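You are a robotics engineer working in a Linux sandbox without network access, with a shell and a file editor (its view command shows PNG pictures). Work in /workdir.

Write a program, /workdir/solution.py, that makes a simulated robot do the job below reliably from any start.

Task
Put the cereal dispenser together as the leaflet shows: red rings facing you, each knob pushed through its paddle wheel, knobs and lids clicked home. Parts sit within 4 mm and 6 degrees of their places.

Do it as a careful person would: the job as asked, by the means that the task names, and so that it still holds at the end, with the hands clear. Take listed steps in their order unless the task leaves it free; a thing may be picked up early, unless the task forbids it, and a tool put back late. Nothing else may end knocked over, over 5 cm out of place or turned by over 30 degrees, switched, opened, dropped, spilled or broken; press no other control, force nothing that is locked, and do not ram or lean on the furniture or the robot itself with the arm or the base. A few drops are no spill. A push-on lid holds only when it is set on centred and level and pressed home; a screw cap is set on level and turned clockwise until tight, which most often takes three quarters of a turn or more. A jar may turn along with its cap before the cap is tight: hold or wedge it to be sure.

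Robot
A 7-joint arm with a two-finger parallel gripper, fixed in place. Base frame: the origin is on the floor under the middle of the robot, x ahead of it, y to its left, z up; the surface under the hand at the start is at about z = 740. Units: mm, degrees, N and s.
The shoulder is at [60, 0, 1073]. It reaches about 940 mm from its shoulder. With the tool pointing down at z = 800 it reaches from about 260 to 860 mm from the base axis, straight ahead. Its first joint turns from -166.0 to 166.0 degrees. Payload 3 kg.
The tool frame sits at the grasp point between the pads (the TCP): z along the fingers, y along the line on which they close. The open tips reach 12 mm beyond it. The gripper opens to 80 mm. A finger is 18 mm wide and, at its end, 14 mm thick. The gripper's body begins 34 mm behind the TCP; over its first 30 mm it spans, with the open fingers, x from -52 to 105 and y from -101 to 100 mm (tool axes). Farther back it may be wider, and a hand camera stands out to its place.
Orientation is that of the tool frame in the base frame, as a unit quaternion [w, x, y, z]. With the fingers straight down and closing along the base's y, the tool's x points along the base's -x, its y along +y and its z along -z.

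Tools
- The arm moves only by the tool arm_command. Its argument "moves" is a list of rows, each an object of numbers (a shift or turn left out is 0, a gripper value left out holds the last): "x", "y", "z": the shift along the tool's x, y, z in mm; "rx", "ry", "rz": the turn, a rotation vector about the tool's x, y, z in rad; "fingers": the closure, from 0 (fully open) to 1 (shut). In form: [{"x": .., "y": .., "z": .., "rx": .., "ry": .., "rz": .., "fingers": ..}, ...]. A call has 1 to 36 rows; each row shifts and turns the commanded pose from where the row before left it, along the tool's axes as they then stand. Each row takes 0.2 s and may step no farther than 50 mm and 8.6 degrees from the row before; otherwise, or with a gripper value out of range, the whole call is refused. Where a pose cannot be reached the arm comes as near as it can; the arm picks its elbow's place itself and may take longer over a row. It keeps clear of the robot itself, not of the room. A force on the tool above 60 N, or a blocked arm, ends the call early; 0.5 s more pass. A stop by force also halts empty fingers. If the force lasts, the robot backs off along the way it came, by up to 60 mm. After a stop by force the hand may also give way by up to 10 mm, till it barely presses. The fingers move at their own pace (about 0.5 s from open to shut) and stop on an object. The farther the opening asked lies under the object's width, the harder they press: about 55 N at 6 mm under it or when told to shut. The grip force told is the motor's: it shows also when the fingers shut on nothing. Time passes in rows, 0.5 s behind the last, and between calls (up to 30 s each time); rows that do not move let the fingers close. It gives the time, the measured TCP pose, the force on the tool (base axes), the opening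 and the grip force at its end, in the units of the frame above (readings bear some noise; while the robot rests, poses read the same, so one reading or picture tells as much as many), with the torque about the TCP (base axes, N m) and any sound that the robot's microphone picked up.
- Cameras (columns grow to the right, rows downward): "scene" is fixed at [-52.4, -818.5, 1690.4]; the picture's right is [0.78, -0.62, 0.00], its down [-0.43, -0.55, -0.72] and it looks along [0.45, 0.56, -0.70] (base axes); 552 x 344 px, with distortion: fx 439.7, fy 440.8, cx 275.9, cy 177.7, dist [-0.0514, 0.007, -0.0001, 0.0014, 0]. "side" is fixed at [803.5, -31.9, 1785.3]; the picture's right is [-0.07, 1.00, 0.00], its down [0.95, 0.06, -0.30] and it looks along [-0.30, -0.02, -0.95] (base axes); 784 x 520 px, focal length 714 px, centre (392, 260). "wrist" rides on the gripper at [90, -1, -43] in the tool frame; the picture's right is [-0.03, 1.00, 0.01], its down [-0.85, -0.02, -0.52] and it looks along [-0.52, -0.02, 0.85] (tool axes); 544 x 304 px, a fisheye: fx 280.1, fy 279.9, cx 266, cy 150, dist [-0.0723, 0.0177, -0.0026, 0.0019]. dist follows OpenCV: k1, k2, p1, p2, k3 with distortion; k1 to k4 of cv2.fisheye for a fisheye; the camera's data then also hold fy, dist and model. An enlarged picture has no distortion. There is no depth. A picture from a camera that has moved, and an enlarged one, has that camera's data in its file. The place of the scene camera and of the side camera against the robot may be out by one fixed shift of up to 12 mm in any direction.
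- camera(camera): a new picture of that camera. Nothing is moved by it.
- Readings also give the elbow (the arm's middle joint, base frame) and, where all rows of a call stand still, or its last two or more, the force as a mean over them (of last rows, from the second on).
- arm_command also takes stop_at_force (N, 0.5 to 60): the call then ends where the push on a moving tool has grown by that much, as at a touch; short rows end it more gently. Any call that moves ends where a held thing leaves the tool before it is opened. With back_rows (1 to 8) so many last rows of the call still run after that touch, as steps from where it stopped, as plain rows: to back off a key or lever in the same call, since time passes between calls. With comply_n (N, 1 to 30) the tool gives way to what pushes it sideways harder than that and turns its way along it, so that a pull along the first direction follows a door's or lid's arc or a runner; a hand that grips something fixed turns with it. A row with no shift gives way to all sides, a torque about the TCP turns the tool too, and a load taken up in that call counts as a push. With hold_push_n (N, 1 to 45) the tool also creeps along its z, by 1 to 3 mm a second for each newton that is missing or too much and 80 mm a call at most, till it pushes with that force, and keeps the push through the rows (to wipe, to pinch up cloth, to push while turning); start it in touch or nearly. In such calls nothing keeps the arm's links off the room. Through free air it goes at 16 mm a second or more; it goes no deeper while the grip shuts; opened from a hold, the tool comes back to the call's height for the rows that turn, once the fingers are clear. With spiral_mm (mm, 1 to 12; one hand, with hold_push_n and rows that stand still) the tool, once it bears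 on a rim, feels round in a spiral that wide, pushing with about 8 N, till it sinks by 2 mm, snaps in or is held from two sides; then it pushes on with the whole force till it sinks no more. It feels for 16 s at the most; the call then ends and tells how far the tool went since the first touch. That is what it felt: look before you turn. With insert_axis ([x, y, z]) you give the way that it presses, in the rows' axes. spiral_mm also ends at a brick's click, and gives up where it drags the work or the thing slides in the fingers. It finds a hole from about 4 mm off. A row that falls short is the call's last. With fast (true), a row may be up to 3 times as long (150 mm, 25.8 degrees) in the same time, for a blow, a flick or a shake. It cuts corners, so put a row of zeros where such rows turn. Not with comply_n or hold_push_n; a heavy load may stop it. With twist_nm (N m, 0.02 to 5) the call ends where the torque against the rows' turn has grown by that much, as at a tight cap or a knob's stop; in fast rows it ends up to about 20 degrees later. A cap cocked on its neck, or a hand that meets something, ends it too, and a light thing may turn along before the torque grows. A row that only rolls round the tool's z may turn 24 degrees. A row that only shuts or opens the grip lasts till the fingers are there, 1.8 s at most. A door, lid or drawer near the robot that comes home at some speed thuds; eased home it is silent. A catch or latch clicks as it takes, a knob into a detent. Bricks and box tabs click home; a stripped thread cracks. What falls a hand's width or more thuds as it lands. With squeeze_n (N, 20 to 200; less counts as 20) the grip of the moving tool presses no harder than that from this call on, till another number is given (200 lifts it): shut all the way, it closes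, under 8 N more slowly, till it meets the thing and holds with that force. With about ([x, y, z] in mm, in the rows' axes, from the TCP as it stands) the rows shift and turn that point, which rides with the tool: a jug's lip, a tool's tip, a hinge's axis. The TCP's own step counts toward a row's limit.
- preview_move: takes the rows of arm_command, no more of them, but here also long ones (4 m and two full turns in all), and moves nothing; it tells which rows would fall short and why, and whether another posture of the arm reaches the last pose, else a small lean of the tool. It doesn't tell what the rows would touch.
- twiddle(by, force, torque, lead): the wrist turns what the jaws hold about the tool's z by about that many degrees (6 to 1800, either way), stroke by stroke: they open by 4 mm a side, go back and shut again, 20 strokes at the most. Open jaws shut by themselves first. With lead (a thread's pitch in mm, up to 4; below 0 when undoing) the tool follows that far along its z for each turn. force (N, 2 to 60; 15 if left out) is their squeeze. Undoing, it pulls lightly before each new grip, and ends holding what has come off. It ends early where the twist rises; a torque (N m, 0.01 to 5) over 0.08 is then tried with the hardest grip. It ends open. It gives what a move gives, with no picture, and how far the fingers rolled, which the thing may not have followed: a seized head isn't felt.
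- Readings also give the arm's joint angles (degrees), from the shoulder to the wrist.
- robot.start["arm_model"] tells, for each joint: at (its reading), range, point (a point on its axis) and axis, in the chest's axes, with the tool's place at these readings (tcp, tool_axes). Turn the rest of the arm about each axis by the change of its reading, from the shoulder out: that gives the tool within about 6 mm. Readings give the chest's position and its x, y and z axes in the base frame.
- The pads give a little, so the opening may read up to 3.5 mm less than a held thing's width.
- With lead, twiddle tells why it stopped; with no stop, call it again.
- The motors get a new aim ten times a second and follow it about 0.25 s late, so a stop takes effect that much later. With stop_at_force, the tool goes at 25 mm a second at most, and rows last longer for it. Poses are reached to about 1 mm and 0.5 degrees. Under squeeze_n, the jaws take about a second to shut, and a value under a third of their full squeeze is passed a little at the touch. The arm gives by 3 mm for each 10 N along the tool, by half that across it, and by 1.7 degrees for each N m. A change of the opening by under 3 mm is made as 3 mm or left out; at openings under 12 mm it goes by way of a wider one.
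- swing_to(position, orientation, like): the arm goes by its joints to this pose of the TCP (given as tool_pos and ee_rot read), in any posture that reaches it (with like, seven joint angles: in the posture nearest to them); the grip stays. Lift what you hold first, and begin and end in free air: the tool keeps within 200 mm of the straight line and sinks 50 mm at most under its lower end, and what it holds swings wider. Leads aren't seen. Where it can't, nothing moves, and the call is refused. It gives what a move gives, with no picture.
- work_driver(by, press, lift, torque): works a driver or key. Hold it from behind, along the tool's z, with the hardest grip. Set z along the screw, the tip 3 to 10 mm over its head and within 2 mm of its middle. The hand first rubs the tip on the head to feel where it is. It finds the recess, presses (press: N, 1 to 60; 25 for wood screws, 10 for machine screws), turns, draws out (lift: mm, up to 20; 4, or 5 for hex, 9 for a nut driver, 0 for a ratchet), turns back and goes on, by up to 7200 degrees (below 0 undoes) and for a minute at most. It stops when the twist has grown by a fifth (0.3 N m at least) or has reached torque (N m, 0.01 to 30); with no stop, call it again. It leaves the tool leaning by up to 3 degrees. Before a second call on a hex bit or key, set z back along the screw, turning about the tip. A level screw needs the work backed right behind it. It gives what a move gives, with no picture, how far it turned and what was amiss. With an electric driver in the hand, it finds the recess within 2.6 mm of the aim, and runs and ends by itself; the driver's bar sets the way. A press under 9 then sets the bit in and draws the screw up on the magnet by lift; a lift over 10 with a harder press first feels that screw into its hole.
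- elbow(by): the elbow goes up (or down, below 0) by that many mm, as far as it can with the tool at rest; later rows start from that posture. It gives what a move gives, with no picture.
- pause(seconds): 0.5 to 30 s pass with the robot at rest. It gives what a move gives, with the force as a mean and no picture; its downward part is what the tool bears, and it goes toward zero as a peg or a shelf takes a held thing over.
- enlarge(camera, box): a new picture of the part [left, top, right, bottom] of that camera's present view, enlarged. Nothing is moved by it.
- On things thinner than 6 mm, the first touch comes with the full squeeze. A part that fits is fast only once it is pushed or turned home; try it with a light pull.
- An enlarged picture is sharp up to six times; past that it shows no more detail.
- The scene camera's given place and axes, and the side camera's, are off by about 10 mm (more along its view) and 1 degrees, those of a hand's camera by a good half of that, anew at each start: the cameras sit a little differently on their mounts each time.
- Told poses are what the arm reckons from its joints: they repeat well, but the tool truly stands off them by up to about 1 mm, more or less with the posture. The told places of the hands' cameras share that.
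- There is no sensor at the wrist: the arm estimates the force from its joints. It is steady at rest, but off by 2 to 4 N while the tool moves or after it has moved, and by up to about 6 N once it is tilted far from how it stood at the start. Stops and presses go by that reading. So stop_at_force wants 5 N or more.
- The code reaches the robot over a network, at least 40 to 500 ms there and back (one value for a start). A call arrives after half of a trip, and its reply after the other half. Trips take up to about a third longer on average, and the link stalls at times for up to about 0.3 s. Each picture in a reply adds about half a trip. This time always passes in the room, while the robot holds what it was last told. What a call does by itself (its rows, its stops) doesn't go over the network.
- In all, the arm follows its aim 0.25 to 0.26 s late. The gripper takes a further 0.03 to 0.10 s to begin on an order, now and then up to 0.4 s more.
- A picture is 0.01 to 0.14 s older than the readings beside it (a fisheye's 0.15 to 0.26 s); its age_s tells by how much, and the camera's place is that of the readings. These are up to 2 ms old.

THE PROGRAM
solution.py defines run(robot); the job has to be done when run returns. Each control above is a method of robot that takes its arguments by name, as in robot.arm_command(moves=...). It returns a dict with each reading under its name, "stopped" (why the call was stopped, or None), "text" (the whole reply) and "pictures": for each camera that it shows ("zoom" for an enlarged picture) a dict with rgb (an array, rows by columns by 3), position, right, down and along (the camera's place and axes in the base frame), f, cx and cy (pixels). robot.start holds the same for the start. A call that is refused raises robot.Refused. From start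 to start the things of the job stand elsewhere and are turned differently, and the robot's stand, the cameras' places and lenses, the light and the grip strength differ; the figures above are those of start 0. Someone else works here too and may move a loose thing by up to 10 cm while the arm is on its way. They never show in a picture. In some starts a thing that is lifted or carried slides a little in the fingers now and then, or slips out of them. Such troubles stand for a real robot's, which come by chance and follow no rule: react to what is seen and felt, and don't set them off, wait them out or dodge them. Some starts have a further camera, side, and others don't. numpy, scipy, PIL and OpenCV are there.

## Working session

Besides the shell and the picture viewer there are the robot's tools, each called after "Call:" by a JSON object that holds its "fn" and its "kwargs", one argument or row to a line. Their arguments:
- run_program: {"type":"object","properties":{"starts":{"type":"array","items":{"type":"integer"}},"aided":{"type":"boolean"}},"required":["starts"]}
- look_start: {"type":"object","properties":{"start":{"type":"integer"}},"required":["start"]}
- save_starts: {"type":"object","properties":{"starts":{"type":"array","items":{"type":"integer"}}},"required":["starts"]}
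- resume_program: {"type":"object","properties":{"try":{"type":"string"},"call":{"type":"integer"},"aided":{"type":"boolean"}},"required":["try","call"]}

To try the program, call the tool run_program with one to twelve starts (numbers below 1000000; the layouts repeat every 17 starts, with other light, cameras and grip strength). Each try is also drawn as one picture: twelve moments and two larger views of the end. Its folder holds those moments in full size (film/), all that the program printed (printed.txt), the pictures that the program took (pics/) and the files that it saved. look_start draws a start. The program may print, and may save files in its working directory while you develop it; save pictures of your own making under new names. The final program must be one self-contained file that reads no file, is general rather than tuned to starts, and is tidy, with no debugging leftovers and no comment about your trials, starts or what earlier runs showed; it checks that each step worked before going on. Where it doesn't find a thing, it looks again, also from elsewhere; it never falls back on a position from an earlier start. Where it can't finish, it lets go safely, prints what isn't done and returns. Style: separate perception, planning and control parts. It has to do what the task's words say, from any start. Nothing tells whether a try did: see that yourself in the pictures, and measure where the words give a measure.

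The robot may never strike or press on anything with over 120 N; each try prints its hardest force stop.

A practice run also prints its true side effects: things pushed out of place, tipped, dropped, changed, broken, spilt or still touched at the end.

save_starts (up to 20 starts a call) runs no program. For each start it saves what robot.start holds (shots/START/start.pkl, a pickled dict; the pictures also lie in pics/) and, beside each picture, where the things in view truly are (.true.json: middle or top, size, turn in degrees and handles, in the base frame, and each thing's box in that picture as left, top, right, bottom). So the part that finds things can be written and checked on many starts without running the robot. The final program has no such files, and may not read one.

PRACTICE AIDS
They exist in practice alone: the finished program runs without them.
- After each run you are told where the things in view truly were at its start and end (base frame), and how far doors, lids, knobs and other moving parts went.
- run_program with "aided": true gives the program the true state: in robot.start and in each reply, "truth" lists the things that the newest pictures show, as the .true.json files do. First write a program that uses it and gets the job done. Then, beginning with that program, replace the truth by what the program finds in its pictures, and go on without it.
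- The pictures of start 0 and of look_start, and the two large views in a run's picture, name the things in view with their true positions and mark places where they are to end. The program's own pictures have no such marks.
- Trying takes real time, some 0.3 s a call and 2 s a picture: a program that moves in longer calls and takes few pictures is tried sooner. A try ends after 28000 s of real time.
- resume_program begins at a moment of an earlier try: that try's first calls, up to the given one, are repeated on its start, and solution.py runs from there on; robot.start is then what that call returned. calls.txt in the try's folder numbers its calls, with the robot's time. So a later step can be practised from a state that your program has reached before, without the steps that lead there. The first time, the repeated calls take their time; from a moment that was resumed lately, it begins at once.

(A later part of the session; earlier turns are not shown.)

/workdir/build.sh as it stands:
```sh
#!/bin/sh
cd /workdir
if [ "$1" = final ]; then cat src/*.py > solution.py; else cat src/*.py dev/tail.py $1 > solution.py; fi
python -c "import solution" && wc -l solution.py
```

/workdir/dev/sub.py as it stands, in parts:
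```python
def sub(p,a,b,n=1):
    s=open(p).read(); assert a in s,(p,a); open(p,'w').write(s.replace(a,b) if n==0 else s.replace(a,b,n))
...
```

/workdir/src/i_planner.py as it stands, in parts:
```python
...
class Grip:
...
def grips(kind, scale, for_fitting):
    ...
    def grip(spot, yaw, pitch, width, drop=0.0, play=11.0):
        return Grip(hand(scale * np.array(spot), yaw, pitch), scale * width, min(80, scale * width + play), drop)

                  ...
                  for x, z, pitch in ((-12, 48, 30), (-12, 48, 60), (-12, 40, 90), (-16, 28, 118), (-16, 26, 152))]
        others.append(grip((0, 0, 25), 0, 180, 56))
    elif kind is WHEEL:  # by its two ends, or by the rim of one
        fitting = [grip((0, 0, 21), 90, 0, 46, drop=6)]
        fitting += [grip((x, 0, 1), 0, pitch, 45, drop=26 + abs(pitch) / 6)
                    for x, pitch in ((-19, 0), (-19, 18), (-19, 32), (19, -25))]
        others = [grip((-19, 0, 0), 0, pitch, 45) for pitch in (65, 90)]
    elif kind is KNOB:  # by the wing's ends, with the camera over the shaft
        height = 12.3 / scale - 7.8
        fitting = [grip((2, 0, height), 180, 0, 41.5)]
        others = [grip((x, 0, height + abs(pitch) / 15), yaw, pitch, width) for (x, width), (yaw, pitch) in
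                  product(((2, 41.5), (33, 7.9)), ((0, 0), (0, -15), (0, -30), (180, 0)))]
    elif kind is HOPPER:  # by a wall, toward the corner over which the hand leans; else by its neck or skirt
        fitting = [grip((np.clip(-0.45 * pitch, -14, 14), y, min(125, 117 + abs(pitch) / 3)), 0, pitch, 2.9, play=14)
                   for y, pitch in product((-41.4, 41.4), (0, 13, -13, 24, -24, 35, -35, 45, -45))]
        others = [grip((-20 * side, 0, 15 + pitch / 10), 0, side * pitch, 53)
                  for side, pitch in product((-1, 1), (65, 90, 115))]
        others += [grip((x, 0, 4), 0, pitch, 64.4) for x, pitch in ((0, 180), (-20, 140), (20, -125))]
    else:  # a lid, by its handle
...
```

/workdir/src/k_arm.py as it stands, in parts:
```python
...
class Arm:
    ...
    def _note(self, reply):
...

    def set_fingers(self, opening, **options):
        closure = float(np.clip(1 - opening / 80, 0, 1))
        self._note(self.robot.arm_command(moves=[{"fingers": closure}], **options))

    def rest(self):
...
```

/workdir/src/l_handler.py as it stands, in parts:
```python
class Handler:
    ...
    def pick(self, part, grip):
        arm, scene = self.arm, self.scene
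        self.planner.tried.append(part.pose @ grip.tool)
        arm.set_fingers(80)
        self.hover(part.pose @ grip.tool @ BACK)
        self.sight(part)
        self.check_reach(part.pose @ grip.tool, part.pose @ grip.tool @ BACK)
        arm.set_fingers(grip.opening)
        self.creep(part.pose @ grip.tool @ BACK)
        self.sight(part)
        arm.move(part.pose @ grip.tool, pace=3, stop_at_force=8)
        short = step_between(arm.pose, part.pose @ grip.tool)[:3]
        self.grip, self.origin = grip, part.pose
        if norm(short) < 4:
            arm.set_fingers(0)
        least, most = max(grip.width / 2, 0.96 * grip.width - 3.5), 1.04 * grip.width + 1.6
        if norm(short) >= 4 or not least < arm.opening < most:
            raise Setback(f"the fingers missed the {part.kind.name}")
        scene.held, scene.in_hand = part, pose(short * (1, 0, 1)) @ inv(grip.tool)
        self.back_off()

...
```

```bash
cd /workdir && cat src/g_vision.py src/f_search.py
```

```text
# How far a fit may move a part: along x, y, z and about x, y, z.
ROUGH = (6, 6, 0, 0, 0, 6)
LEANING = (5, 5, 6, 7, 7, 5)
FINE = (2, 2, 0.7, 0, 0, 2)
SEATED = (2, 2, 3, 2, 2, 2)
GRIPPED = (3, 0.6, 3, 0.7, 4, 0.7)  # in the tool's frame: a part slides and swivels between the pads


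class Vision:
    """Takes pictures with the wrist camera and lays the parts' shapes on them."""

    def __init__(self, robot, arm, scene):
        self.robot, self.arm, self.scene = robot, arm, scene
        self.whole = Picture(robot.start["pictures"]["wrist"])
        self.told_mount = inv(arm.pose) @ self.whole.told
        self.mount = self.told_mount  # the camera's pose in the tool's frame

    def snap(self, points=None, mask_fingers=True):
        """A whole picture, or one that is enlarged about some points."""
        self.arm.rest()
        if points is None:
            picture = Picture(self.robot.camera(camera="wrist")["pictures"]["wrist"])
        else:
            box = self.whole.box_about(carry(inv(self.arm.pose @ self.mount), points))
            picture = Picture(self.robot.enlarge(camera="wrist", box=box)["pictures"]["zoom"], self.whole)
        picture.tool = picture.told @ inv(self.told_mount)
        picture.fingers = finger_places(self.arm.opening)
        for place in picture.fingers if mask_fingers else []:
            picture.cover(FINGER_BULK, inv(self.mount) @ place)
        return picture

    def snap_part(self, part, wider=1.0):
        self.arm.rest()
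        if self.scene.held:
            self.scene.held.pose = self.arm.pose @ self.scene.in_hand
        middle = self.scene.middle(part)
        return self.snap(middle + wider * (self.scene.bulk(part.kind, part.pose) - middle))

    def snap_fingers(self):
        tips = [carry(self.arm.pose @ place, FINGER.triangles[:, 0]) for place in finger_places(self.arm.opening)]
        return self.snap(np.concatenate(tips), mask_fingers=False)

    def views(self, pictures):
        return [(picture, picture.tool @ self.mount) for picture in pictures]

    def calibrate(self, stand, pictures, of_fingers):
        """Finds the camera's place on the hand together with the stand's pose, its front, and the kit's size."""
        def improve(state, pictures, of_fingers, share):
            _, place, scale, mount = state

            def of_stand(tool, values):
                return inv(tool @ mount @ nudge(values[5:])) @ place @ upright(values[:3], values[3]) @ np.diag(
                    [scale + values[4]] * 3 + [1])

            def of_finger(finger, values):
                return inv(mount @ nudge(values[5:])) @ finger

            sights = [Sight(picture, STAND.shape, partial(of_stand, picture.tool), []) for picture in pictures]
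            sights += [Sight(picture, FINGER, partial(of_finger, finger), [])
                       for picture in of_fingers for finger in picture.fingers]
            values, support = fit(sights, share * np.array([6, 6, 5, 2, 0.04, 4, 4, 5, 0.5, 0.5, 0.5]))
            return support, place @ upright(values[:3], values[3]), scale + values[4], mount @ nudge(values[5:])

        close = [picture for picture in pictures if picture.whole]
        states = [(0, stand.pose @ turn("z", yaw), self.scene.scale, self.mount) for yaw in (0, 180)]
        for _ in range(3):
            states = [improve(state, close, [], 1.0) for state in states]
        state = max(states, key=itemgetter(0))
        for fingers in ([], of_fingers):
            state = improve(state, pictures, fingers, 0.4)
        if state[0] > STAND.clear:
            _, stand.pose, self.scene.scale, self.mount = state
            self.scene.table = stand.pose[2, 3]
        return state[0] > STAND.clear

    def measure(self, part, pictures, spread, frame=None):
        """The support and the pose of the best fit near the part's pose; the spread is meant in the frame."""
        frame = pose(self.scene.middle(part)) if frame is None else frame

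        def place(seen_frame, member, values):
            return seen_frame @ nudge(values) @ self.scene.sized(inv(frame) @ member.pose)

        sights = [Sight(picture, member.kind.shape, partial(place, inv(camera) @ frame, member),
                        self.scene.in_the_way(member, camera))
                  for (picture, camera), member in product(self.views(pictures), self.scene.group(part))]
        values, support = fit(sights, spread)
        return support, frame @ nudge(values) @ inv(frame) @ part.pose

    def track(self, part, spread):
        """Looks at a part and corrects its pose. Tells whether it is there."""
        support, found = self.measure(part, [self.snap_part(part)], spread)
        if support > part.kind.clear:
            self.scene.move(part, found)
        return support > part.kind.clear

    def track_held(self):
        """Looks how the held part sits in the fingers, between which it may have slid. Tells whether it saw that."""
        scene, part = self.scene, self.scene.held
        picture, fits = self.snap_part(part), []
        support, found = self.measure(part, [picture], np.multiply(GRIPPED, (0.3, 1, 0.3, 1, 0.2, 1)), picture.tool)
        for slide, swivel in product((0, 5, 10, 15), (0, -9, 9)):
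            part.pose = shift(z=-slide) @ picture.tool @ turn("y", swivel) @ scene.in_hand
            fits.append(self.measure(part, [picture], GRIPPED, picture.tool))
        part.pose = max(fits, key=itemgetter(0))[1]
        slid = self.measure(part, [picture], GRIPPED, picture.tool)
        sunk = picture.tool[2, 3] - (slid[1] @ inv(found) @ picture.tool)[2, 3] > 2
        if slid[0] > support + (0.08 if sunk else 0.22) or support <= part.kind.clear:
            support, found = slid
        if support > part.kind.clear:
            scene.in_hand = inv(picture.tool) @ found
        part.pose = picture.tool @ scene.in_hand
        return support > part.kind.clear

    def track_stand(self, stand):
        """Finds the stand again, with what is fitted to it, even if it was pushed aside. Tells whether it did."""
        whole, before, fits = self.snap(), stand.pose, []
        for _, place in [(0, before), *plan_matches(self.views([whole]), STAND, STAND.lies[0], self.scene, 3)]:
            yaw = heading(before) + wrap(heading(place) - heading(before), 180)
            place = upright((*place[:2, 3], self.scene.table), yaw)
            for _ in range(2):
                self.scene.move(stand, place)
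                support, place = self.measure(stand, [whole], ROUGH)
            fits.append((support - min(0.06, sum(gap(before, place)) / 200), place))
        self.scene.move(stand, max(fits, key=itemgetter(0))[1])
        if self.track(stand, (2, 2, 0, 0, 0, 1)):
            return True
        self.scene.move(stand, before)
        return False

    def is_seated(self, part):
        """Looks whether the part sits where it is meant to. Its distance from the camera is the least certain."""
        picture = self.snap_part(part)
        support, found = self.measure(part, [picture], SEATED)
        middle = self.scene.middle(part)
        offset = carry(found @ inv(part.pose), middle) - middle
        view = unit(middle - (picture.tool @ self.mount)[:3, 3])
        distance, angle = norm(offset - 0.5 * (offset @ view) * view), gap(found, part.pose)[1]
        return support > part.kind.clear and distance < 3.5 and angle < 4.5

    def candidates(self, kind, pictures, fallen):
        """Things on the table that may be parts of that kind, as laid out or also fallen; the likeliest first."""
        scene, rated, distinct = self.scene, [], []
        for weight, place in guesses(self.views(pictures), kind, scene, fallen):
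            support, place = self.measure(Part(kind, place), pictures, ROUGH)
            rated.append((weight * support, Part(kind, place)))
        for _, part in sorted(rated, key=itemgetter(0), reverse=True):
            middle = scene.middle(part)
            if scene.may_hold(kind, middle) and all(norm(middle - scene.middle(other)) > 20 for other in distinct):
                distinct.append(part)
        return distinct

    def identify(self, part, pictures):
        """Finds how a loose part lies, level or leaning on something. Tells whether it is such a part at all."""
        scene, kind, views, fits = self.scene, part.kind, self.views(pictures), []
        matches = outline_matches(views, kind, kind.lies, scene, scene.middle(part))[:4]
        for guess, doubt in [(part.pose, 0.04), *((match, 0) for match in matches)]:
            part.pose = guess
            for spread, handicap in ((ROUGH, doubt), (FINE, doubt), (LEANING, 0.1), (LEANING, 0.1)):
                support, part.pose = self.measure(part, pictures, spread)
                fits.append((support - handicap, part.pose))
        support, part.pose = max(fits, key=itemgetter(0))
        return support > kind.clear and (not kind.tint or any(
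            picture.stands_out(kind.shape, scene.sized(inv(camera) @ part.pose), kind.tint) > 0.17
            for picture, camera in views))

    def face_ring(self, chute, pictures):
        """Turns the chute's frame so that its front is the side with the red ring, or the only side not seen bare."""
        possible = {0, 90, 180, 270}
        for picture, yaw in ((picture, yaw) for picture in pictures for yaw in range(0, 360, 90)):
            face = inv(picture.tool @ self.mount) @ self.scene.sized(chute.pose @ turn("z", yaw)) @ RING
            points = carry(face, [circle(8, 0), circle(8, 0) + (-17, 17, 0)])
            if unit(face[:3, 2]) @ unit(face[:3, 3]) < -0.12 and picture.shows(points).all():
                ring, wall = np.median(picture.tones(picture.project(points), 0.7) @ RED, axis=1)
                if ring - wall > 0.2:
                    possible = {yaw}
                    break
                possible.discard(yaw)
        if len(possible) == 1:
            chute.pose = chute.pose @ turn("z", *possible)
        return len(possible) == 1


CELL = 3.0  # the size of a pixel in a plan of the table


def slopes_of(image, signed):
    """An image's slopes as complex numbers; unsigned ones have their angle doubled, so that opposites agree."""
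    slopes = (cv2.Sobel(image, -1, 1, 0) + 1j * cv2.Sobel(image, -1, 0, 1)) / 8
    return slopes if signed else slopes ** 2 / (np.abs(slopes) + 1e-9)


def channels(numbers):
    return np.dstack([numbers.real, numbers.imag]).astype(np.float32)


def plan_edges(views, kind, grid):
    """The directions of the edges in the kind's tint that the views agree on, over a level grid of points."""
    total, weights = 0, 1e-9
    for picture, camera in views:
        points = carry(inv(camera), grid)
        slopes = slopes_of(picture.tones(picture.project(points), 0.7) @ (kind.tint or BRIGHT), kind.tint)
        steepness = np.abs(unit(grid - camera[:3, 3])[..., 2])
        weight = cv2.erode(picture.shows(points).astype(np.uint8), np.ones((3, 3))) * steepness ** 6
        total = total + weight * slopes / np.hypot(np.abs(slopes), 0.04)
        weights = weights + weight
    return channels(total / weights)


def plan_template(kind, lie, scale, yaw):
    """The directions of the edges in the plan of a part that lies that way."""
    half = int(scale * max(np.hypot(middle + x, y) for middle, x, y, _ in lie.plan) / CELL) + 4
    image = np.zeros((2 * half + 1,) * 2)
    for middle, half_x, half_y, sign in lie.plan:
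        corners = carry(turn("z", yaw) @ shift(middle), oblong(half_x, half_y, 0))[:, :2] * scale / CELL + half
        image += sign * cv2.fillConvexPoly(np.zeros_like(image), np.rint(corners * 16).astype(np.int32), 1, shift=4)
    slopes = slopes_of(cv2.GaussianBlur(image, (0, 0), 0.6 + half / 40), kind.tint)
    return channels(slopes / np.abs(slopes).sum())


def plan_matches(views, kind, lie, scene, count):
    """The poses on the table at which the lie's plan matches the views best, each with its score."""
    xs, ys = np.arange(120, 1080, CELL), np.arange(-660, 840, CELL)
    grid = np.stack(np.meshgrid(xs, ys, scene.table + scene.scale * lie.plan_height), -1)[:, :, 0]
    edges = plan_edges(views, kind, grid)
    yaws = np.arange(0, lie.symmetry, 6.0)
    templates = [plan_template(kind, lie, scene.scale, yaw) for yaw in yaws]
    scores = np.array([sum(cv2.filter2D(edges[..., axis], -1, template[..., axis], borderType=cv2.BORDER_CONSTANT)
                           for axis in (0, 1)) for template in templates])
    best, matches = scores.max(0) * scene.may_hold(kind, grid), []
    for _ in range(count):
        row, column = np.unravel_index(best.argmax(), best.shape)
        matches.append((best[row, column], scene.laid(lie, grid[row, column], yaws[scores[:, row, column].argmax()])))
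        cv2.circle(best, (int(column), int(row)), 7, -1, -1)
    return matches


def outline_contrast(picture, shape, place, offsets, grain):
    """How clear the edges under a shape's outline are, for each shift of its pose in the camera's frame."""
    points, directions = shape.outline(inv(place)[:3, 3], 3 * grain)
    points, along = carry(place, points), unit(directions @ place[:3, :3].T)
    moved = points + offsets[:, None]
    blur = np.ceil(0.3 * grain * picture.focal / norm(place[:3, 3]))

    def contrast(way):
        one, other = (picture.tones(picture.project(moved + side * way), blur) for side in (grain, -grain))
        return np.sum((one - other) ** 2, axis=-1)

    across = contrast(unit(np.cross(points, along)))
    return np.mean(picture.shows(moved) * across / (across + 4 * contrast(along) + 0.004), axis=1)


def outline_matches(views, kind, lies, scene, spot):
    """The poses about a spot, in these lies, at which the kind's outline matches the views, the best first."""
    grain = np.ptp(kind.bulk, axis=0).max() / 22
    offsets = 1.5 * grain * np.array(list(product(range(-8, 9), range(-8, 9), [0])))
    views = sorted(views, key=lambda view: -unit(carry(inv(view[1]), spot))[2])[:3]
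    rated = []
    for lie in lies:
        for yaw in range(0, lie.symmetry, 10):
            place = scene.laid(lie, spot, yaw)
            scores = sum(outline_contrast(picture, kind.shape, scene.sized(inv(camera) @ place),
                                          offsets @ camera[:3, :3], grain) for picture, camera in views)
            rated.append((scores.max(), scene.laid(lie, spot + offsets[scores.argmax()], yaw)))
    return [place for _, place in sorted(rated, key=itemgetter(0), reverse=True)]


def guesses(views, kind, scene, fallen):
    """Rough poses of things that may be parts of that kind, as laid out or also fallen, each with a weight."""
    lies = kind.lies if fallen else kind.lies[:1]
    if not lies[0].plan:
        tiles = np.array(list(product(range(250, 1100, 140), range(-600, 850, 140), [scene.table + 70])))
        for spot in tiles[(scene.overhang(tiles) < 200) & (scene.wall_gap(tiles) > -30)]:
            yield 1.0, outline_matches(views, kind, lies, scene, spot)[0]
        return
    for lie in lies:
        for score, place in plan_matches(views, kind, lie, scene, 5 if lies[1:] else 8):
            middle = scene.middle(Part(kind, place))
            yield score, outline_matches(views, kind, lies, scene, middle)[0] if fallen else place


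def table_end(views, middle):
    """A frame on the table's left end, with y pointing off the table: the clearest long line left of the middle."""
    offsets, rated = np.arange(330, 900, CELL), []
    for yaw in np.arange(-30, 30.1, 0.75):
        grid = carry(upright(middle, yaw), np.stack(np.meshgrid(np.linspace(-260, 200, 40), offsets, 0), -1)[:, :, 0])
        scores = 0
        for picture, camera in views:
            points = carry(inv(camera), grid)
            tones, shown = picture.tones(picture.project(points), 0.7), picture.shows(points)
            steps = (tones[4:] - tones[:-4]) * (shown[4:] & shown[:-4])[..., None]
            scores = scores + norm(np.median(steps, axis=1), axis=1)
        rated.append((scores.max(), upright(middle, yaw) @ shift(y=offsets[2 + scores.argmax()])))
    return max(rated, key=itemgetter(0))[1]
```

```bash
cd /workdir && sed -n 240,268p runs/040_start124/log.txt | cut -c1-230; grep -h 'pick/set_fingers\|pick arm_c' runs/040_start124/log.txt | head -0
```

```text
  311 t531 hover/travel arm_c  [605.9, 242.8, 985.9] F [1.1, -1.3, -0.3] w 33.2  
  312 t534 travel/swing swing  [628.5, 242.8, 985.6] F [0.9, -2.3, 0.0] w 33.2  
  313 t536 hover/travel arm_c stop12 [627.6, 242.7, 965.5] F [2.3, -1.7, 0.7] w 33.2  
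  314 t540 install/fit_wheel arm_c stop8 [628.3, 243.0, 922.8] F [0.8, -1.9, 3.4] w 33.2  
  315 t541 install/back_off arm_c  [627.9, 242.7, 960.2] F [1.0, -1.7, 0.4] w 33.2  
  316 t543 travel/swing swing  [627.7, 243.4, 1006.3] F [0.4, -1.2, 0.1] w 33.2  
  317 t544 install arm_c  [627.7, 243.4, 1006.2] F [0.3, -1.7, 0.0] w 80.0  
    o63 paddle wheel sup 0.77 [ 0.4 -0.2 -0.4  0.1 -0.3 -0.2] at [628.2 242.7 887.9] -0.2
== wing knob 1
  320 t547 fetch/pick arm_c  [627.7, 243.4, 1006.2] F [0.3, -1.7, 0.1] w 80.0  
  321 t551 travel/swing swing  [391.9, -67.5, 896.5] F [2.1, -1.5, 0.0] w 80.0  
  322 t554 hover/travel arm_c stop12 [392.0, -67.5, 836.4] F [1.1, -1.3, 2.0] w 80.0  
    o64 wing knob sup 0.78 [-0.   0.1 -0.3  0.   0.   0.1] at [345.6 -59.2 747.3] -15.7
  326 t558 fetch/pick arm_c  [391.9, -67.5, 836.5] F [1.0, -1.2, 2.0] w 54.9  
  327 t561 pick/creep arm_c stop8 [347.8, -60.4, 791.3] F [1.6, -1.1, -0.5] w 54.9  
    o65 wing knob sup 0.75 [ 0.  -0.3 -0.1  0.   0.  -0.1] at [345.5 -59.5 747.1] -15.8
  330 t567 fetch/pick arm_c stop8 [348.2, -60.4, 750.4] F [0.4, -2.0, -1.1] w 54.9  
  331 t568 fetch/pick arm_c  [347.7, -60.3, 751.4] F [1.5, -1.6, 1.8] w 43.7  stopped in row 1: the force on the tool passed its limit at 125 N (the read
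  332 t570 pick/back_off arm_c  [347.4, -60.1, 795.4] F [2.0, -2.6, -0.9] w 53.3  
  333 t572 bring/travel arm_c  [372.2, -64.8, 886.2] F [0.8, -0.3, -0.3] w 53.3  
  334 t573 bring/travel arm_c  [372.0, -64.9, 915.9] F [2.1, -2.6, -0.1] w 53.3  
  335 t576 travel/swing swing  [580.9, 313.1, 945.9] F [1.7, -2.0, 0.0] w 53.3  
    o66 chute sup 0.73 [ 0.2  0.2 -0.1  0.   0.  -0.1] at [627.9 243.  838.7] -0.1
    o67 wing knob* sup 0.14 [0.9 0.1 0.9 0.2 0.  0.5] at [579.1 312.9 941.9] -0.7
    o68 wing knob* sup 0.19 [-1.7 -1.2 11.2  0.4 -9.4 -0.7] at [576.  314.2 932.1] 0.5
!! SETBACK bring/sight the wing knob is not where it was
  339 t580 empty_hand/back_off arm_c  [580.4, 312.8, 991.3] F [0.7, -1.5, -1.1] w 53.3  
  340 t583 travel/swing swing  [371.9, -64.8, 871.0] F [1.6, -2.3, 0.1] w 53.3 q3=-52 
  341 t586 hover/travel arm_c stop12 [371.9, -64.3, 811.0] F [0.8, -0.7, 1.3] w 53.3 q3=-55 
```

```bash
cd /workdir && grep -n '^ *33[0-2]\b' runs/040_start124/calls.txt | cut -c1-400; cat > /tmp/x.py <<'EOF'

def run(robot):
    r = robot.start
    print(r['tool_pos'], r['width'])
    for lift in (3, -1, -0.7, -0.7, -0.6):
        r = robot.arm_command(moves=[{'z': -lift}, {'z': 0}])
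        z = r['tool_pos']
        r = robot.arm_command(moves=[{'fingers': 1 - 48 / 80}])
        print(z, r['tool_pos'], r['contact_force'], r['width'], r['stopped'])
        r = robot.arm_command(moves=[{'fingers': 1 - 55 / 80}])
EOF
./build.sh /tmp/x.py; cat src/a_geometry.py src/h_kinematics.py
```

```text
330:330 566.7 s arm_command
331:331 567.8 s arm_command
332:332 569.9 s arm_command
1887 solution.py
"""Puts the cereal dispenser together: stand, tray, chutes, paddle wheels, knobs, hoppers, lids.

The file has five parts: geometry and part models, perception, planning, control, and the job itself.
Units are mm, degrees and N. A pose is a 4 x 4 matrix in the base frame unless its name says otherwise.
"""
from collections import Counter
from contextlib import suppress
from dataclasses import dataclass, replace
from functools import partial
from itertools import chain, islice, product
from operator import itemgetter

import cv2
import numpy as np
from numpy.linalg import inv, norm
from scipy.optimize import least_squares
from scipy.spatial import ConvexHull
from scipy.spatial.transform import Rotation

# ======================================================================================================
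# Geometry
# ======================================================================================================

UP = np.array([0.0, 0.0, 1.0])


def pose(position=(0, 0, 0), axes=None):
    matrix = np.eye(4)
    matrix[:3, 3] = position
    if axes is not None:
        matrix[:3, :3] = axes
    return matrix


def shift(x=0.0, y=0.0, z=0.0):
    return pose((x, y, z))


def turn(axis, degrees):
    return pose(axes=Rotation.from_euler(axis, degrees, degrees=True).as_matrix())


def nudge(step):
    """The pose that shifts by step[:3] and turns by the rotation vector step[3:]."""
    return pose(step[:3], cv2.Rodrigues(np.radians(np.asarray(step[3:6], float)))[0])


def step_between(start, end):
    """The shift and rotation vector, in the axes of start, that lead to end."""
    change = inv(start) @ end
    return np.r_[change[:3, 3], Rotation.from_matrix(change[:3, :3]).as_rotvec(degrees=True)]


def gap(one, other):
    """Distance and angle between two poses."""
    step = step_between(one, other)
    return norm(step[:3]), norm(step[3:])


def carry(matrix, points):
    return np.asarray(points, float) @ matrix[:3, :3].T + matrix[:3, 3]


def unit(vectors):
    return vectors / np.maximum(norm(vectors, axis=-1, keepdims=True), 1e-12)


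def wrap(degrees, period=360.0):
    return (degrees + period / 2) % period - period / 2


def bearing(vector):
    return np.degrees(np.arctan2(vector[1], vector[0]))


def heading(matrix):
    return bearing(matrix[:3, 0])


def lean(matrix):
    return np.degrees(np.arccos(np.clip(matrix[2, 2], -1, 1)))


def upright(position, yaw):
    return pose(position) @ turn("z", yaw)


def lattice(low, high, spacing):
    """Points on the faces of a box."""
    points = np.array(list(product(*(np.linspace(a, b, 2 + int((b - a) / spacing)) for a, b in zip(low, high)))))
    return points[np.any((points == low) | (points == high), axis=1)]


# ======================================================================================================
# Planning
# ======================================================================================================

def hand(position, yaw=0.0, pitch=0.0):
    """A tool pose with the fingers down. The camera trails the heading yaw; pitch swings the tips ahead."""
    return upright(position, yaw) @ turn("y", 180 - pitch)


def sweep(one, other, step):
    """The postures, so many degrees apart at most, through which the joints go from one to the other."""
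    return np.linspace(one, other, 2 + int(np.abs(other - one).max() / step))


class Kinematics:
    """The arm's joints: where they put the tool, and a posture with the elbow up for a pose."""

    def __init__(self, reading):
        model = reading["arm_model"]
        chest = pose(reading["chest position"], np.transpose(reading["chest axes"]))
        self.zero = np.array(model["at"])
        self.points = carry(chest, model["point"])
        self.axes = unit(np.array(model["axis"]) @ chest[:3, :3].T)
        self.tool = chest @ pose(model["tcp"], np.transpose(model["tool_axes"]))
        self.low, self.high = np.transpose(model["range"]) + np.array([[5], [-5]])
        self.low[1:4], self.high[2:4] = (-62, -55, 36), (55, 169)  # the elbow stays up, neither stretched nor folded

    def forward(self, joints):
        """The tool's pose, and a point and the direction of each joint's axis."""
        link, points, axes = np.eye(4), [], []
        for point, axis, angle in zip(self.points, self.axes, joints - self.zero):
            points.append(carry(link, point))
            axes.append(link[:3, :3] @ axis)
            spin = cv2.Rodrigues(axis * np.radians(angle))[0]
            link = link @ pose(point - spin @ point, spin)
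        return link @ self.tool, np.array(points), np.array(axes)

    def posture(self, target):
        """Joint angles that reach the pose, or None."""
        azimuth = bearing(target[:3, 3] - self.points[0])
        middle = (self.low[6] + self.high[6]) / 2
        roll = middle + wrap(azimuth - bearing(target[:3, 1]) + 90 - middle)
        easy = np.clip([azimuth, 10, 0, 115, 0, 55, roll], self.low + 1, self.high - 1)
        pull = np.array([0.002, 0.002, 0.03, 0.002, 0.01, 0.002, 0.002])

        def misses(joints):
            tool = self.forward(joints)[0]
            twist = cv2.Rodrigues(tool[:3, :3] @ target[:3, :3].T)[0].ravel()
            return np.r_[tool[:3, 3] - target[:3, 3], 200 * twist, pull * (joints - easy)]

        def slopes(joints):
            tool, points, axes = self.forward(joints)
            return np.r_[np.radians(np.c_[np.cross(axes, tool[:3, 3] - points), 200 * axes].T), np.diag(pull)]

        for swivel in (0, 80, -80):
            guess = easy + swivel * np.array([0, 0, 0, 0, 1, 0, 0])
            guess[6] = np.clip(middle + wrap(roll - swivel - middle), self.low[6] + 1, self.high[6] - 1)
            best = least_squares(misses, guess, slopes, (self.low, self.high), ftol=1e-3, max_nfev=50)
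            if norm(best.fun[:6]) < 1.0:
                return best.x
            if best.x[3] < self.low[3] + 2:
                break
        return None

    def forearm(self, joints):
        """Balls that cover the forearm and the wrist: their middles and radii."""
        _, points, axes = self.forward(joints)
        wrist, along, across = points[5], axes[4], axes[5]
        last = points[6] + axes[6] * ((wrist - points[6]) @ axes[6])
        middles = [wrist, wrist + 78 * across, wrist + 80 * across - 75 * along, wrist + 45 * across - 150 * along,
                   wrist - 230 * along, last - 35 * axes[6], last + 25 * axes[6], last + 70 * axes[6]]
        return np.array(middles), np.array([55, 55, 45, 55, 60, 52, 52, 48])
```

Call:
{"fn": "resume_program", "kwargs": {
  "try": "040_start124",
  "call": 330
}}

```text
start 124: the program ran to its end; ended at 586 s after 15 calls; force stops 0; side effects: the hand isn't clear of cd knob0; picture: runs/041_start124/film.png
truly, at the start (base frame, mm): dispenser stand middle [624.0, 184.0, 798.0], turned -90.0 degrees; crumb tray middle [369.0, 113.0, 747.0], turned -76.0 degrees; chute middle [304.0, 290.0, 769.0], turned -50.0 degrees; paddle wheel middle [408.0, 449.0, 769.0], turned 81.0 degrees; clear hopper middle [525.0, 412.0, 809.0], turned -94.0 degrees; chute middle [274.0, 451.0, 769.0], turned -58.0 degrees; paddle wheel middle [395.0, 366.0, 769.0], turned 81.0 degrees; clear hopper middle [648.0, 411.0, 809.0], turned 4.0 degrees; wing knob middle [374.0, -68.0, 746.0], turned -106.0 degrees; square lid middle [662.0, -55.0, 756.0], turned -162.0 degrees; wing knob middle [468.0, -211.0, 746.0], turned -79.0 degrees; square lid middle [623.0, -204.0, 756.0], turned -174.0 degrees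; thumb nut middle [381.0, -323.0, 747.0], turned -85.0 degrees; thumb nut middle [483.0, -302.0, 747.0], turned -95.0 degrees
truly, at the end (base frame, mm): dispenser stand middle [624.0, 184.0, 798.0], turned -90.0 degrees; crumb tray middle [613.0, 184.0, 764.0], turned 90.0 degrees; chute middle [627.0, 125.0, 869.0], turned -90.0 degrees; paddle wheel middle [628.0, 242.0, 886.0], turned 90.0 degrees; clear hopper middle [525.0, 412.0, 809.0], turned -94.0 degrees; chute middle [628.0, 242.0, 869.0], turned -90.0 degrees; paddle wheel middle [627.0, 125.0, 887.0], turned 90.0 degrees; clear hopper middle [648.0, 411.0, 809.0], turned 4.0 degrees; wing knob middle [374.0, -68.0, 746.0], turned -106.0 degrees; square lid middle [662.0, -55.0, 756.0], turned -162.0 degrees; wing knob middle [468.0, -211.0, 746.0], turned -79.0 degrees; square lid middle [623.0, -204.0, 756.0], turned -174.0 degrees; thumb nut middle [381.0, -323.0, 747.0], turned -85.0 degrees; thumb nut middle [483.0, -302.0, 747.0], turned -95.0 degrees; axle keeper middle [450.0, -432.0, 754.0], turned -31.0 degrees; long roller middle [621.0, -367.0, 764.0], turned 69.0 degrees
[348.3, -60.4, 750.4] 54.9
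[347.8, -60.2, 753.4] [347.9, -60.3, 753.3] [1.6, -1.6, 0.8] 48.0 None
[348.1, -60.4, 752.2] [348.0, -60.4, 752.3] [1.9, -1.2, 0.3] 48.0 None
[348.1, -60.5, 751.4] [348.1, -60.5, 751.5] [1.9, -1.2, 0.3] 48.0 None
[348.1, -60.5, 751.4] [348.1, -60.5, 751.4] [2.0, -1.2, 0.3] 48.0 None
[348.1, -60.4, 750.4] [348.2, -60.4, 750.4] [2.2, -1.1, -0.2] 48.0 None
```

```bash
cd /workdir && cat > /tmp/x.py <<'EOF'

def run(robot):
    r = robot.start
    print(r['tool_pos'], r['width'])
    for lift, opt in ((0, {}), (0, {}), (0, dict(stop_at_force=10)), (2, dict(stop_at_force=10)), (2, dict(stop_at_force=10)), (-4, dict(squeeze_n=60))):
        if lift: r = robot.arm_command(moves=[{'z': -lift}, {'z': 0}])
        z = r['tool_pos']
        r = robot.arm_command(moves=[{'fingers': 1}], **opt)
        print(z, r['tool_pos'], r['contact_force'], r['width'], r['finger_force'], r['stopped'])
        r = robot.pause(seconds=0.5)
        print('   ', r['contact_force'], r['width'], r['finger_force'])
        r = robot.arm_command(moves=[{'fingers': 1 - 55 / 80}])
EOF
./build.sh /tmp/x.py
```

```text
1889 solution.py
```

Call:
{"fn": "resume_program", "kwargs": {
  "try": "040_start124",
  "call": 330
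}}

```text
start 124: the program ran to its end; ended at 596 s after 21 calls; force stops 1, the hardest at 125 N; side effects: the hand isn't clear of cd knob0; picture: runs/042_start124/film.png
truly, at the start (base frame, mm): dispenser stand middle [624.0, 184.0, 798.0], turned -90.0 degrees; crumb tray middle [369.0, 113.0, 747.0], turned -76.0 degrees; chute middle [304.0, 290.0, 769.0], turned -50.0 degrees; paddle wheel middle [408.0, 449.0, 769.0], turned 81.0 degrees; clear hopper middle [525.0, 412.0, 809.0], turned -94.0 degrees; chute middle [274.0, 451.0, 769.0], turned -58.0 degrees; paddle wheel middle [395.0, 366.0, 769.0], turned 81.0 degrees; clear hopper middle [648.0, 411.0, 809.0], turned 4.0 degrees; wing knob middle [374.0, -68.0, 746.0], turned -106.0 degrees; square lid middle [662.0, -55.0, 756.0], turned -162.0 degrees; wing knob middle [468.0, -211.0, 746.0], turned -79.0 degrees; square lid middle [623.0, -204.0, 756.0], turned -174.0 degrees; thumb nut middle [381.0, -323.0, 747.0], turned -85.0 degrees; thumb nut middle [483.0, -302.0, 747.0], turned -95.0 degrees
truly, at the end (base frame, mm): dispenser stand middle [624.0, 184.0, 798.0], turned -90.0 degrees; crumb tray middle [613.0, 184.0, 764.0], turned 90.0 degrees; chute middle [627.0, 125.0, 869.0], turned -90.0 degrees; paddle wheel middle [628.0, 242.0, 886.0], turned 90.0 degrees; clear hopper middle [525.0, 412.0, 809.0], turned -94.0 degrees; chute middle [628.0, 242.0, 869.0], turned -90.0 degrees; paddle wheel middle [627.0, 125.0, 887.0], turned 90.0 degrees; clear hopper middle [648.0, 411.0, 809.0], turned 4.0 degrees; wing knob middle [374.0, -68.0, 746.0], turned -106.0 degrees; square lid middle [662.0, -55.0, 756.0], turned -162.0 degrees; wing knob middle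 [468.0, -211.0, 746.0], turned -79.0 degrees; square lid middle [623.0, -204.0, 756.0], turned -174.0 degrees; thumb nut middle [381.0, -323.0, 747.0], turned -85.0 degrees; thumb nut middle [483.0, -302.0, 747.0], turned -95.0 degrees; axle keeper middle [450.0, -432.0, 754.0], turned -31.0 degrees; long roller middle [621.0, -367.0, 764.0], turned 69.0 degrees
[348.3, -60.4, 750.4] 54.9
[348.3, -60.4, 750.4] [347.7, -60.2, 751.4] [1.5, -1.6, 1.8] 43.7 21.2 stopped in row 1: the force on the tool passed its limit at 125 N (the readings are from after the stop); the commanded pose is now the measured one
    [0.9, -1.4, -0.3] 53.3 0.0
[347.8, -60.3, 750.5] [347.8, -60.4, 750.4] [0.9, -1.4, -0.3] 43.7 20.8 None
    [1.0, -1.4, -0.3] 43.7 20.8
[347.8, -60.4, 750.5] [347.8, -60.4, 750.5] [0.9, -1.4, -0.1] 43.7 20.9 None
    [0.9, -1.4, -0.3] 43.7 21.2
[347.8, -60.1, 752.5] [347.8, -60.2, 752.4] [1.0, -1.2, -1.0] 43.7 21.4 None
    [1.0, -1.2, -1.0] 43.7 20.9
[347.7, -60.4, 754.4] [347.8, -60.4, 754.4] [1.7, -1.3, -0.4] 43.7 21.4 None
    [1.6, -1.2, -0.4] 43.7 20.9
[347.9, -60.4, 751.0] [347.9, -60.4, 751.0] [1.0, -2.1, 1.6] 43.7 21.4 None
    [0.9, -1.9, 1.7] 43.7 21.0
```

```bash
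cd /workdir && cat > /tmp/x.py <<'EOF'

def run(robot):
    r = robot.start
    robot.arm_command(moves=[{'z': -4}, {'z': 0}])
    r = robot.arm_command(moves=[{'z': 2.5}, {'z': 0}])
    z = r['tool_pos']
    r = robot.arm_command(moves=[{'fingers': 1}])
    print(z, r['tool_pos'], r['contact_force'], r['width'], r['finger_force'], r['stopped'])
    for w in (55, 47):
        r = robot.arm_command(moves=[{'fingers': 1 - w / 80}])
        out = []
        for i in range(7):
            r = robot.arm_command(moves=[{'z': 1}, {'z': 0}, {'z': 0}])
            out.append((r['tool_pos'][2], r['contact_force'][2], r['torque'][0]))
        print(w, out)
        robot.arm_command(moves=[{'z': -7}, {'z': 0}])
EOF
./build.sh /tmp/x.py
```

```text
1893 solution.py
```

Call:
{"fn": "resume_program", "kwargs": {
  "try": "040_start124",
  "call": 330
}}

```text
start 124: the program ran to its end; ended at 596 s after 21 calls; force stops 0; side effects: the hand isn't clear of cd knob0; picture: runs/043_start124/film.png
truly, at the start (base frame, mm): dispenser stand middle [624.0, 184.0, 798.0], turned -90.0 degrees; crumb tray middle [369.0, 113.0, 747.0], turned -76.0 degrees; chute middle [304.0, 290.0, 769.0], turned -50.0 degrees; paddle wheel middle [408.0, 449.0, 769.0], turned 81.0 degrees; clear hopper middle [525.0, 412.0, 809.0], turned -94.0 degrees; chute middle [274.0, 451.0, 769.0], turned -58.0 degrees; paddle wheel middle [395.0, 366.0, 769.0], turned 81.0 degrees; clear hopper middle [648.0, 411.0, 809.0], turned 4.0 degrees; wing knob middle [374.0, -68.0, 746.0], turned -106.0 degrees; square lid middle [662.0, -55.0, 756.0], turned -162.0 degrees; wing knob middle [468.0, -211.0, 746.0], turned -79.0 degrees; square lid middle [623.0, -204.0, 756.0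], turned -174.0 degrees; thumb nut middle [381.0, -323.0, 747.0], turned -85.0 degrees; thumb nut middle [483.0, -302.0, 747.0], turned -95.0 degrees
truly, at the end (base frame, mm): dispenser stand middle [624.0, 184.0, 798.0], turned -90.0 degrees; crumb tray middle [613.0, 184.0, 764.0], turned 90.0 degrees; chute middle [627.0, 125.0, 869.0], turned -90.0 degrees; paddle wheel middle [628.0, 242.0, 886.0], turned 90.0 degrees; clear hopper middle [525.0, 412.0, 809.0], turned -94.0 degrees; chute middle [628.0, 242.0, 869.0], turned -90.0 degrees; paddle wheel middle [627.0, 125.0, 887.0], turned 90.0 degrees; clear hopper middle [648.0, 411.0, 809.0], turned 4.0 degrees; wing knob middle [374.0, -68.0, 746.0], turned -106.0 degrees; square lid middle [662.0, -55.0, 756.0], turned -162.0 degrees; wing knob middle [468.0, -211.0, 746.0], turned -79.0 degrees; square lid middle [623.0, -204.0, 756.0], turned -174.0 degrees; thumb nut middle [381.0, -323.0, 747.0], turned -85.0 degrees; thumb nut middle [483.0, -302.0, 747.0], turned -95.0 degrees; axle keeper middle [450.0, -432.0, 754.0], turned -31.0 degrees; long roller middle [621.0, -367.0, 764.0], turned 69.0 degrees
[348.2, -60.3, 751.9] [348.2, -60.3, 751.9] [1.6, -2.3, 1.0] 43.7 20.8 None
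55 [(750.8, 0.5, 0.25), (750.3, 2.3, 0.14), (750.3, 4.7, 0.08), (750.3, 7.4, 0.1), (750.3, 10.2, 0.1), (750.3, 13.9, 0.13), (750.3, 17.2, 0.15)]
47 [(750.8, 0.6, 0.13), (750.3, 23.4, -0.69), (750.3, 3.0, 0.04), (750.3, 5.8, 0.07), (750.3, 9.0, 0.07), (750.3, 12.2, 0.08), (750.3, 15.6, 0.06)]
```

```bash
cd /workdir && cat dev/sub.py && cat > /tmp/e.py <<'EOF'
exec(open('/workdir/dev/sub.py').read())
sub('i_planner', 'height = 12.3 / scale - 7.8', 'height = 13.8 / scale - 7.8  # the tips must not graze the table as they shut')
sub('i_planner', 'height + abs(pitch) / 15', 'height + abs(pitch) / 10')
sub('k_arm', '''    def set_fingers(self, opening, **options):
        closure = float(np.clip(1 - opening / 80, 0, 1))
        self._note(self.robot.arm_command(moves=[{"fingers": closure}], **options))
''', '''    def set_fingers(self, opening):
        """Opens or shuts the fingers. Tells whether that went without being stopped."""
        return self._note(self.robot.arm_command(moves=[{"fingers": float(np.clip(1 - opening / 80, 0, 1))}]))
''')
sub('l_handler', '''        if norm(short) < 4:
            arm.set_fingers(0)
        least, most = max(grip.width / 2, 0.96 * grip.width - 3.5), 1.04 * grip.width + 1.6
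        if norm(short) >= 4 or not least < arm.opening < most:
''', '''        least, most = max(grip.width / 2, 0.96 * grip.width - 3.5), 1.04 * grip.width + 1.6
        if not (norm(short) < 4 and arm.set_fingers(0) and least < arm.opening < most):
''')
EOF
python /tmp/e.py; grep -n 'set_fingers(.*,' src/*.py | head; grep -n 'id \|^!!\|^==\|o[0-9]* crumb' runs/040_start121/log.txt | head -40 | cut -c1-170
```

```text
def sub(p,a,b,n=1):
    s=open(p).read(); assert a in s,(p,a); open(p,'w').write(s.replace(a,b) if n==0 else s.replace(a,b,n))
def between(p,a,b,new):
    s=open(p).read(); i=s.index(a); j=s.index(b,i+1); open(p,'w').write(s[:i]+new+s[j:])
src/k_arm.py:73:    def set_fingers(self, opening, **options):
24:   id hopper True lie 0 lean 0 floor 0
31:   id hopper True lie 0 lean 0 floor 0
38:   id chute True lie 0 lean 0 floor -0
42:   id chute True lie 0 lean 0 floor -0
48:   id paddle wheel True lie 0 lean 0 floor -0
52:   id paddle wheel True lie 0 lean 0 floor 0
55:    o13 lid sup 0.68 [-0.  0.  0.  0.  0. -0.] at [568.5  31.6 736.2] -1.1
56:   id lid True lie 0 lean 0 floor 0
59:    o15 lid sup 0.71 [-0.  0.  0.  0.  0.  0.] at [ 523.9 -145.2  736.2] 67.2
60:   id lid True lie 0 lean 0 floor -0
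63:    o17 crumb tray sup 0.56 [ 0. -0.  0.  0.  0.  0.] at [355.7 185.1 736.2] 15.4
64:   id crumb tray True lie 0 lean 0 floor 0
68:   id wing knob True lie 0 lean 0 floor 2
72:   id wing knob True lie 0 lean 0 floor 1
73:== crumb tray 0
76:    o22 crumb tray sup 0.50 [-0.1  3.  -0.6  0.   0.   0.1] at [354.8 188.  735.7] 15.6
79:    o23 crumb tray sup 0.11 [-7.2 -0.2 -0.8  0.   0.   0.4] at [348.  185.9 734.9] 16.0
80:!! SETBACK pick/sight the crumb tray is not where it was
91:   id hopper True lie 0 lean 0 floor -0
98:   id hopper True lie 0 lean 0 floor 0
105:   id chute True lie 0 lean 0 floor -1
109:   id chute True lie 0 lean 0 floor -0
115:   id paddle wheel True lie 0 lean 0 floor -0
119:   id paddle wheel True lie 0 lean 0 floor -0
122:    o38 lid sup 0.67 [0. 0. 0. 0. 0. 0.] at [568.5  31.6 736.2] 88.9
123:   id lid True lie 0 lean 0 floor 0
126:    o40 lid sup 0.65 [-0. -0.  0.  0.  0.  0.] at [ 523.6 -145.3  736.1] 67.2
127:   id lid True lie 0 lean 0 floor -0
130:    o42 crumb tray sup 0.56 [-0. -0.  0.  0.  0.  0.] at [330.2 234.4 736.2] 15.2
131:   id crumb tray True lie 0 lean 0 floor 0
135:   id wing knob True lie 0 lean 0 floor 1
139:   id wing knob True lie 0 lean 0 floor 1
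140:== crumb tray 0
161:   id wing knob True lie 0 lean 0 floor 0
181:   id wing knob True lie 0 lean 0 floor 1
201:   id wing knob True lie 0 lean 0 floor 0
221:   id wing knob True lie 0 lean 0 floor 1
241:   id wing knob True lie 0 lean 0 floor 1
261:   id wing knob True lie 0 lean 0 floor 1
282:   id wing knob True lie 0 lean 0 floor 1Traceback (most recent call last):
  File "/tmp/e.py", line 2, in <module>
    sub('i_planner', 'height = 12.3 / scale - 7.8', 'height = 13.8 / scale - 7.8  # the tips must not graze the table as they shut')
    ~~~^^^^^^^^^^^^^^^^^^^^^^^^^^^^^^^^^^^^^^^^^^^^^^^^^^^^^^^^^^^^^^^^^^^^^^^^^^^^^^^^^^^^^^^^^^^^^^^^^^^^^^^^^^^^^^^^^^^^^^^^^^^^^
  File "<string>", line 2, in sub
FileNotFoundError: [Errno 2] No such file or directory: 'i_planner'
```

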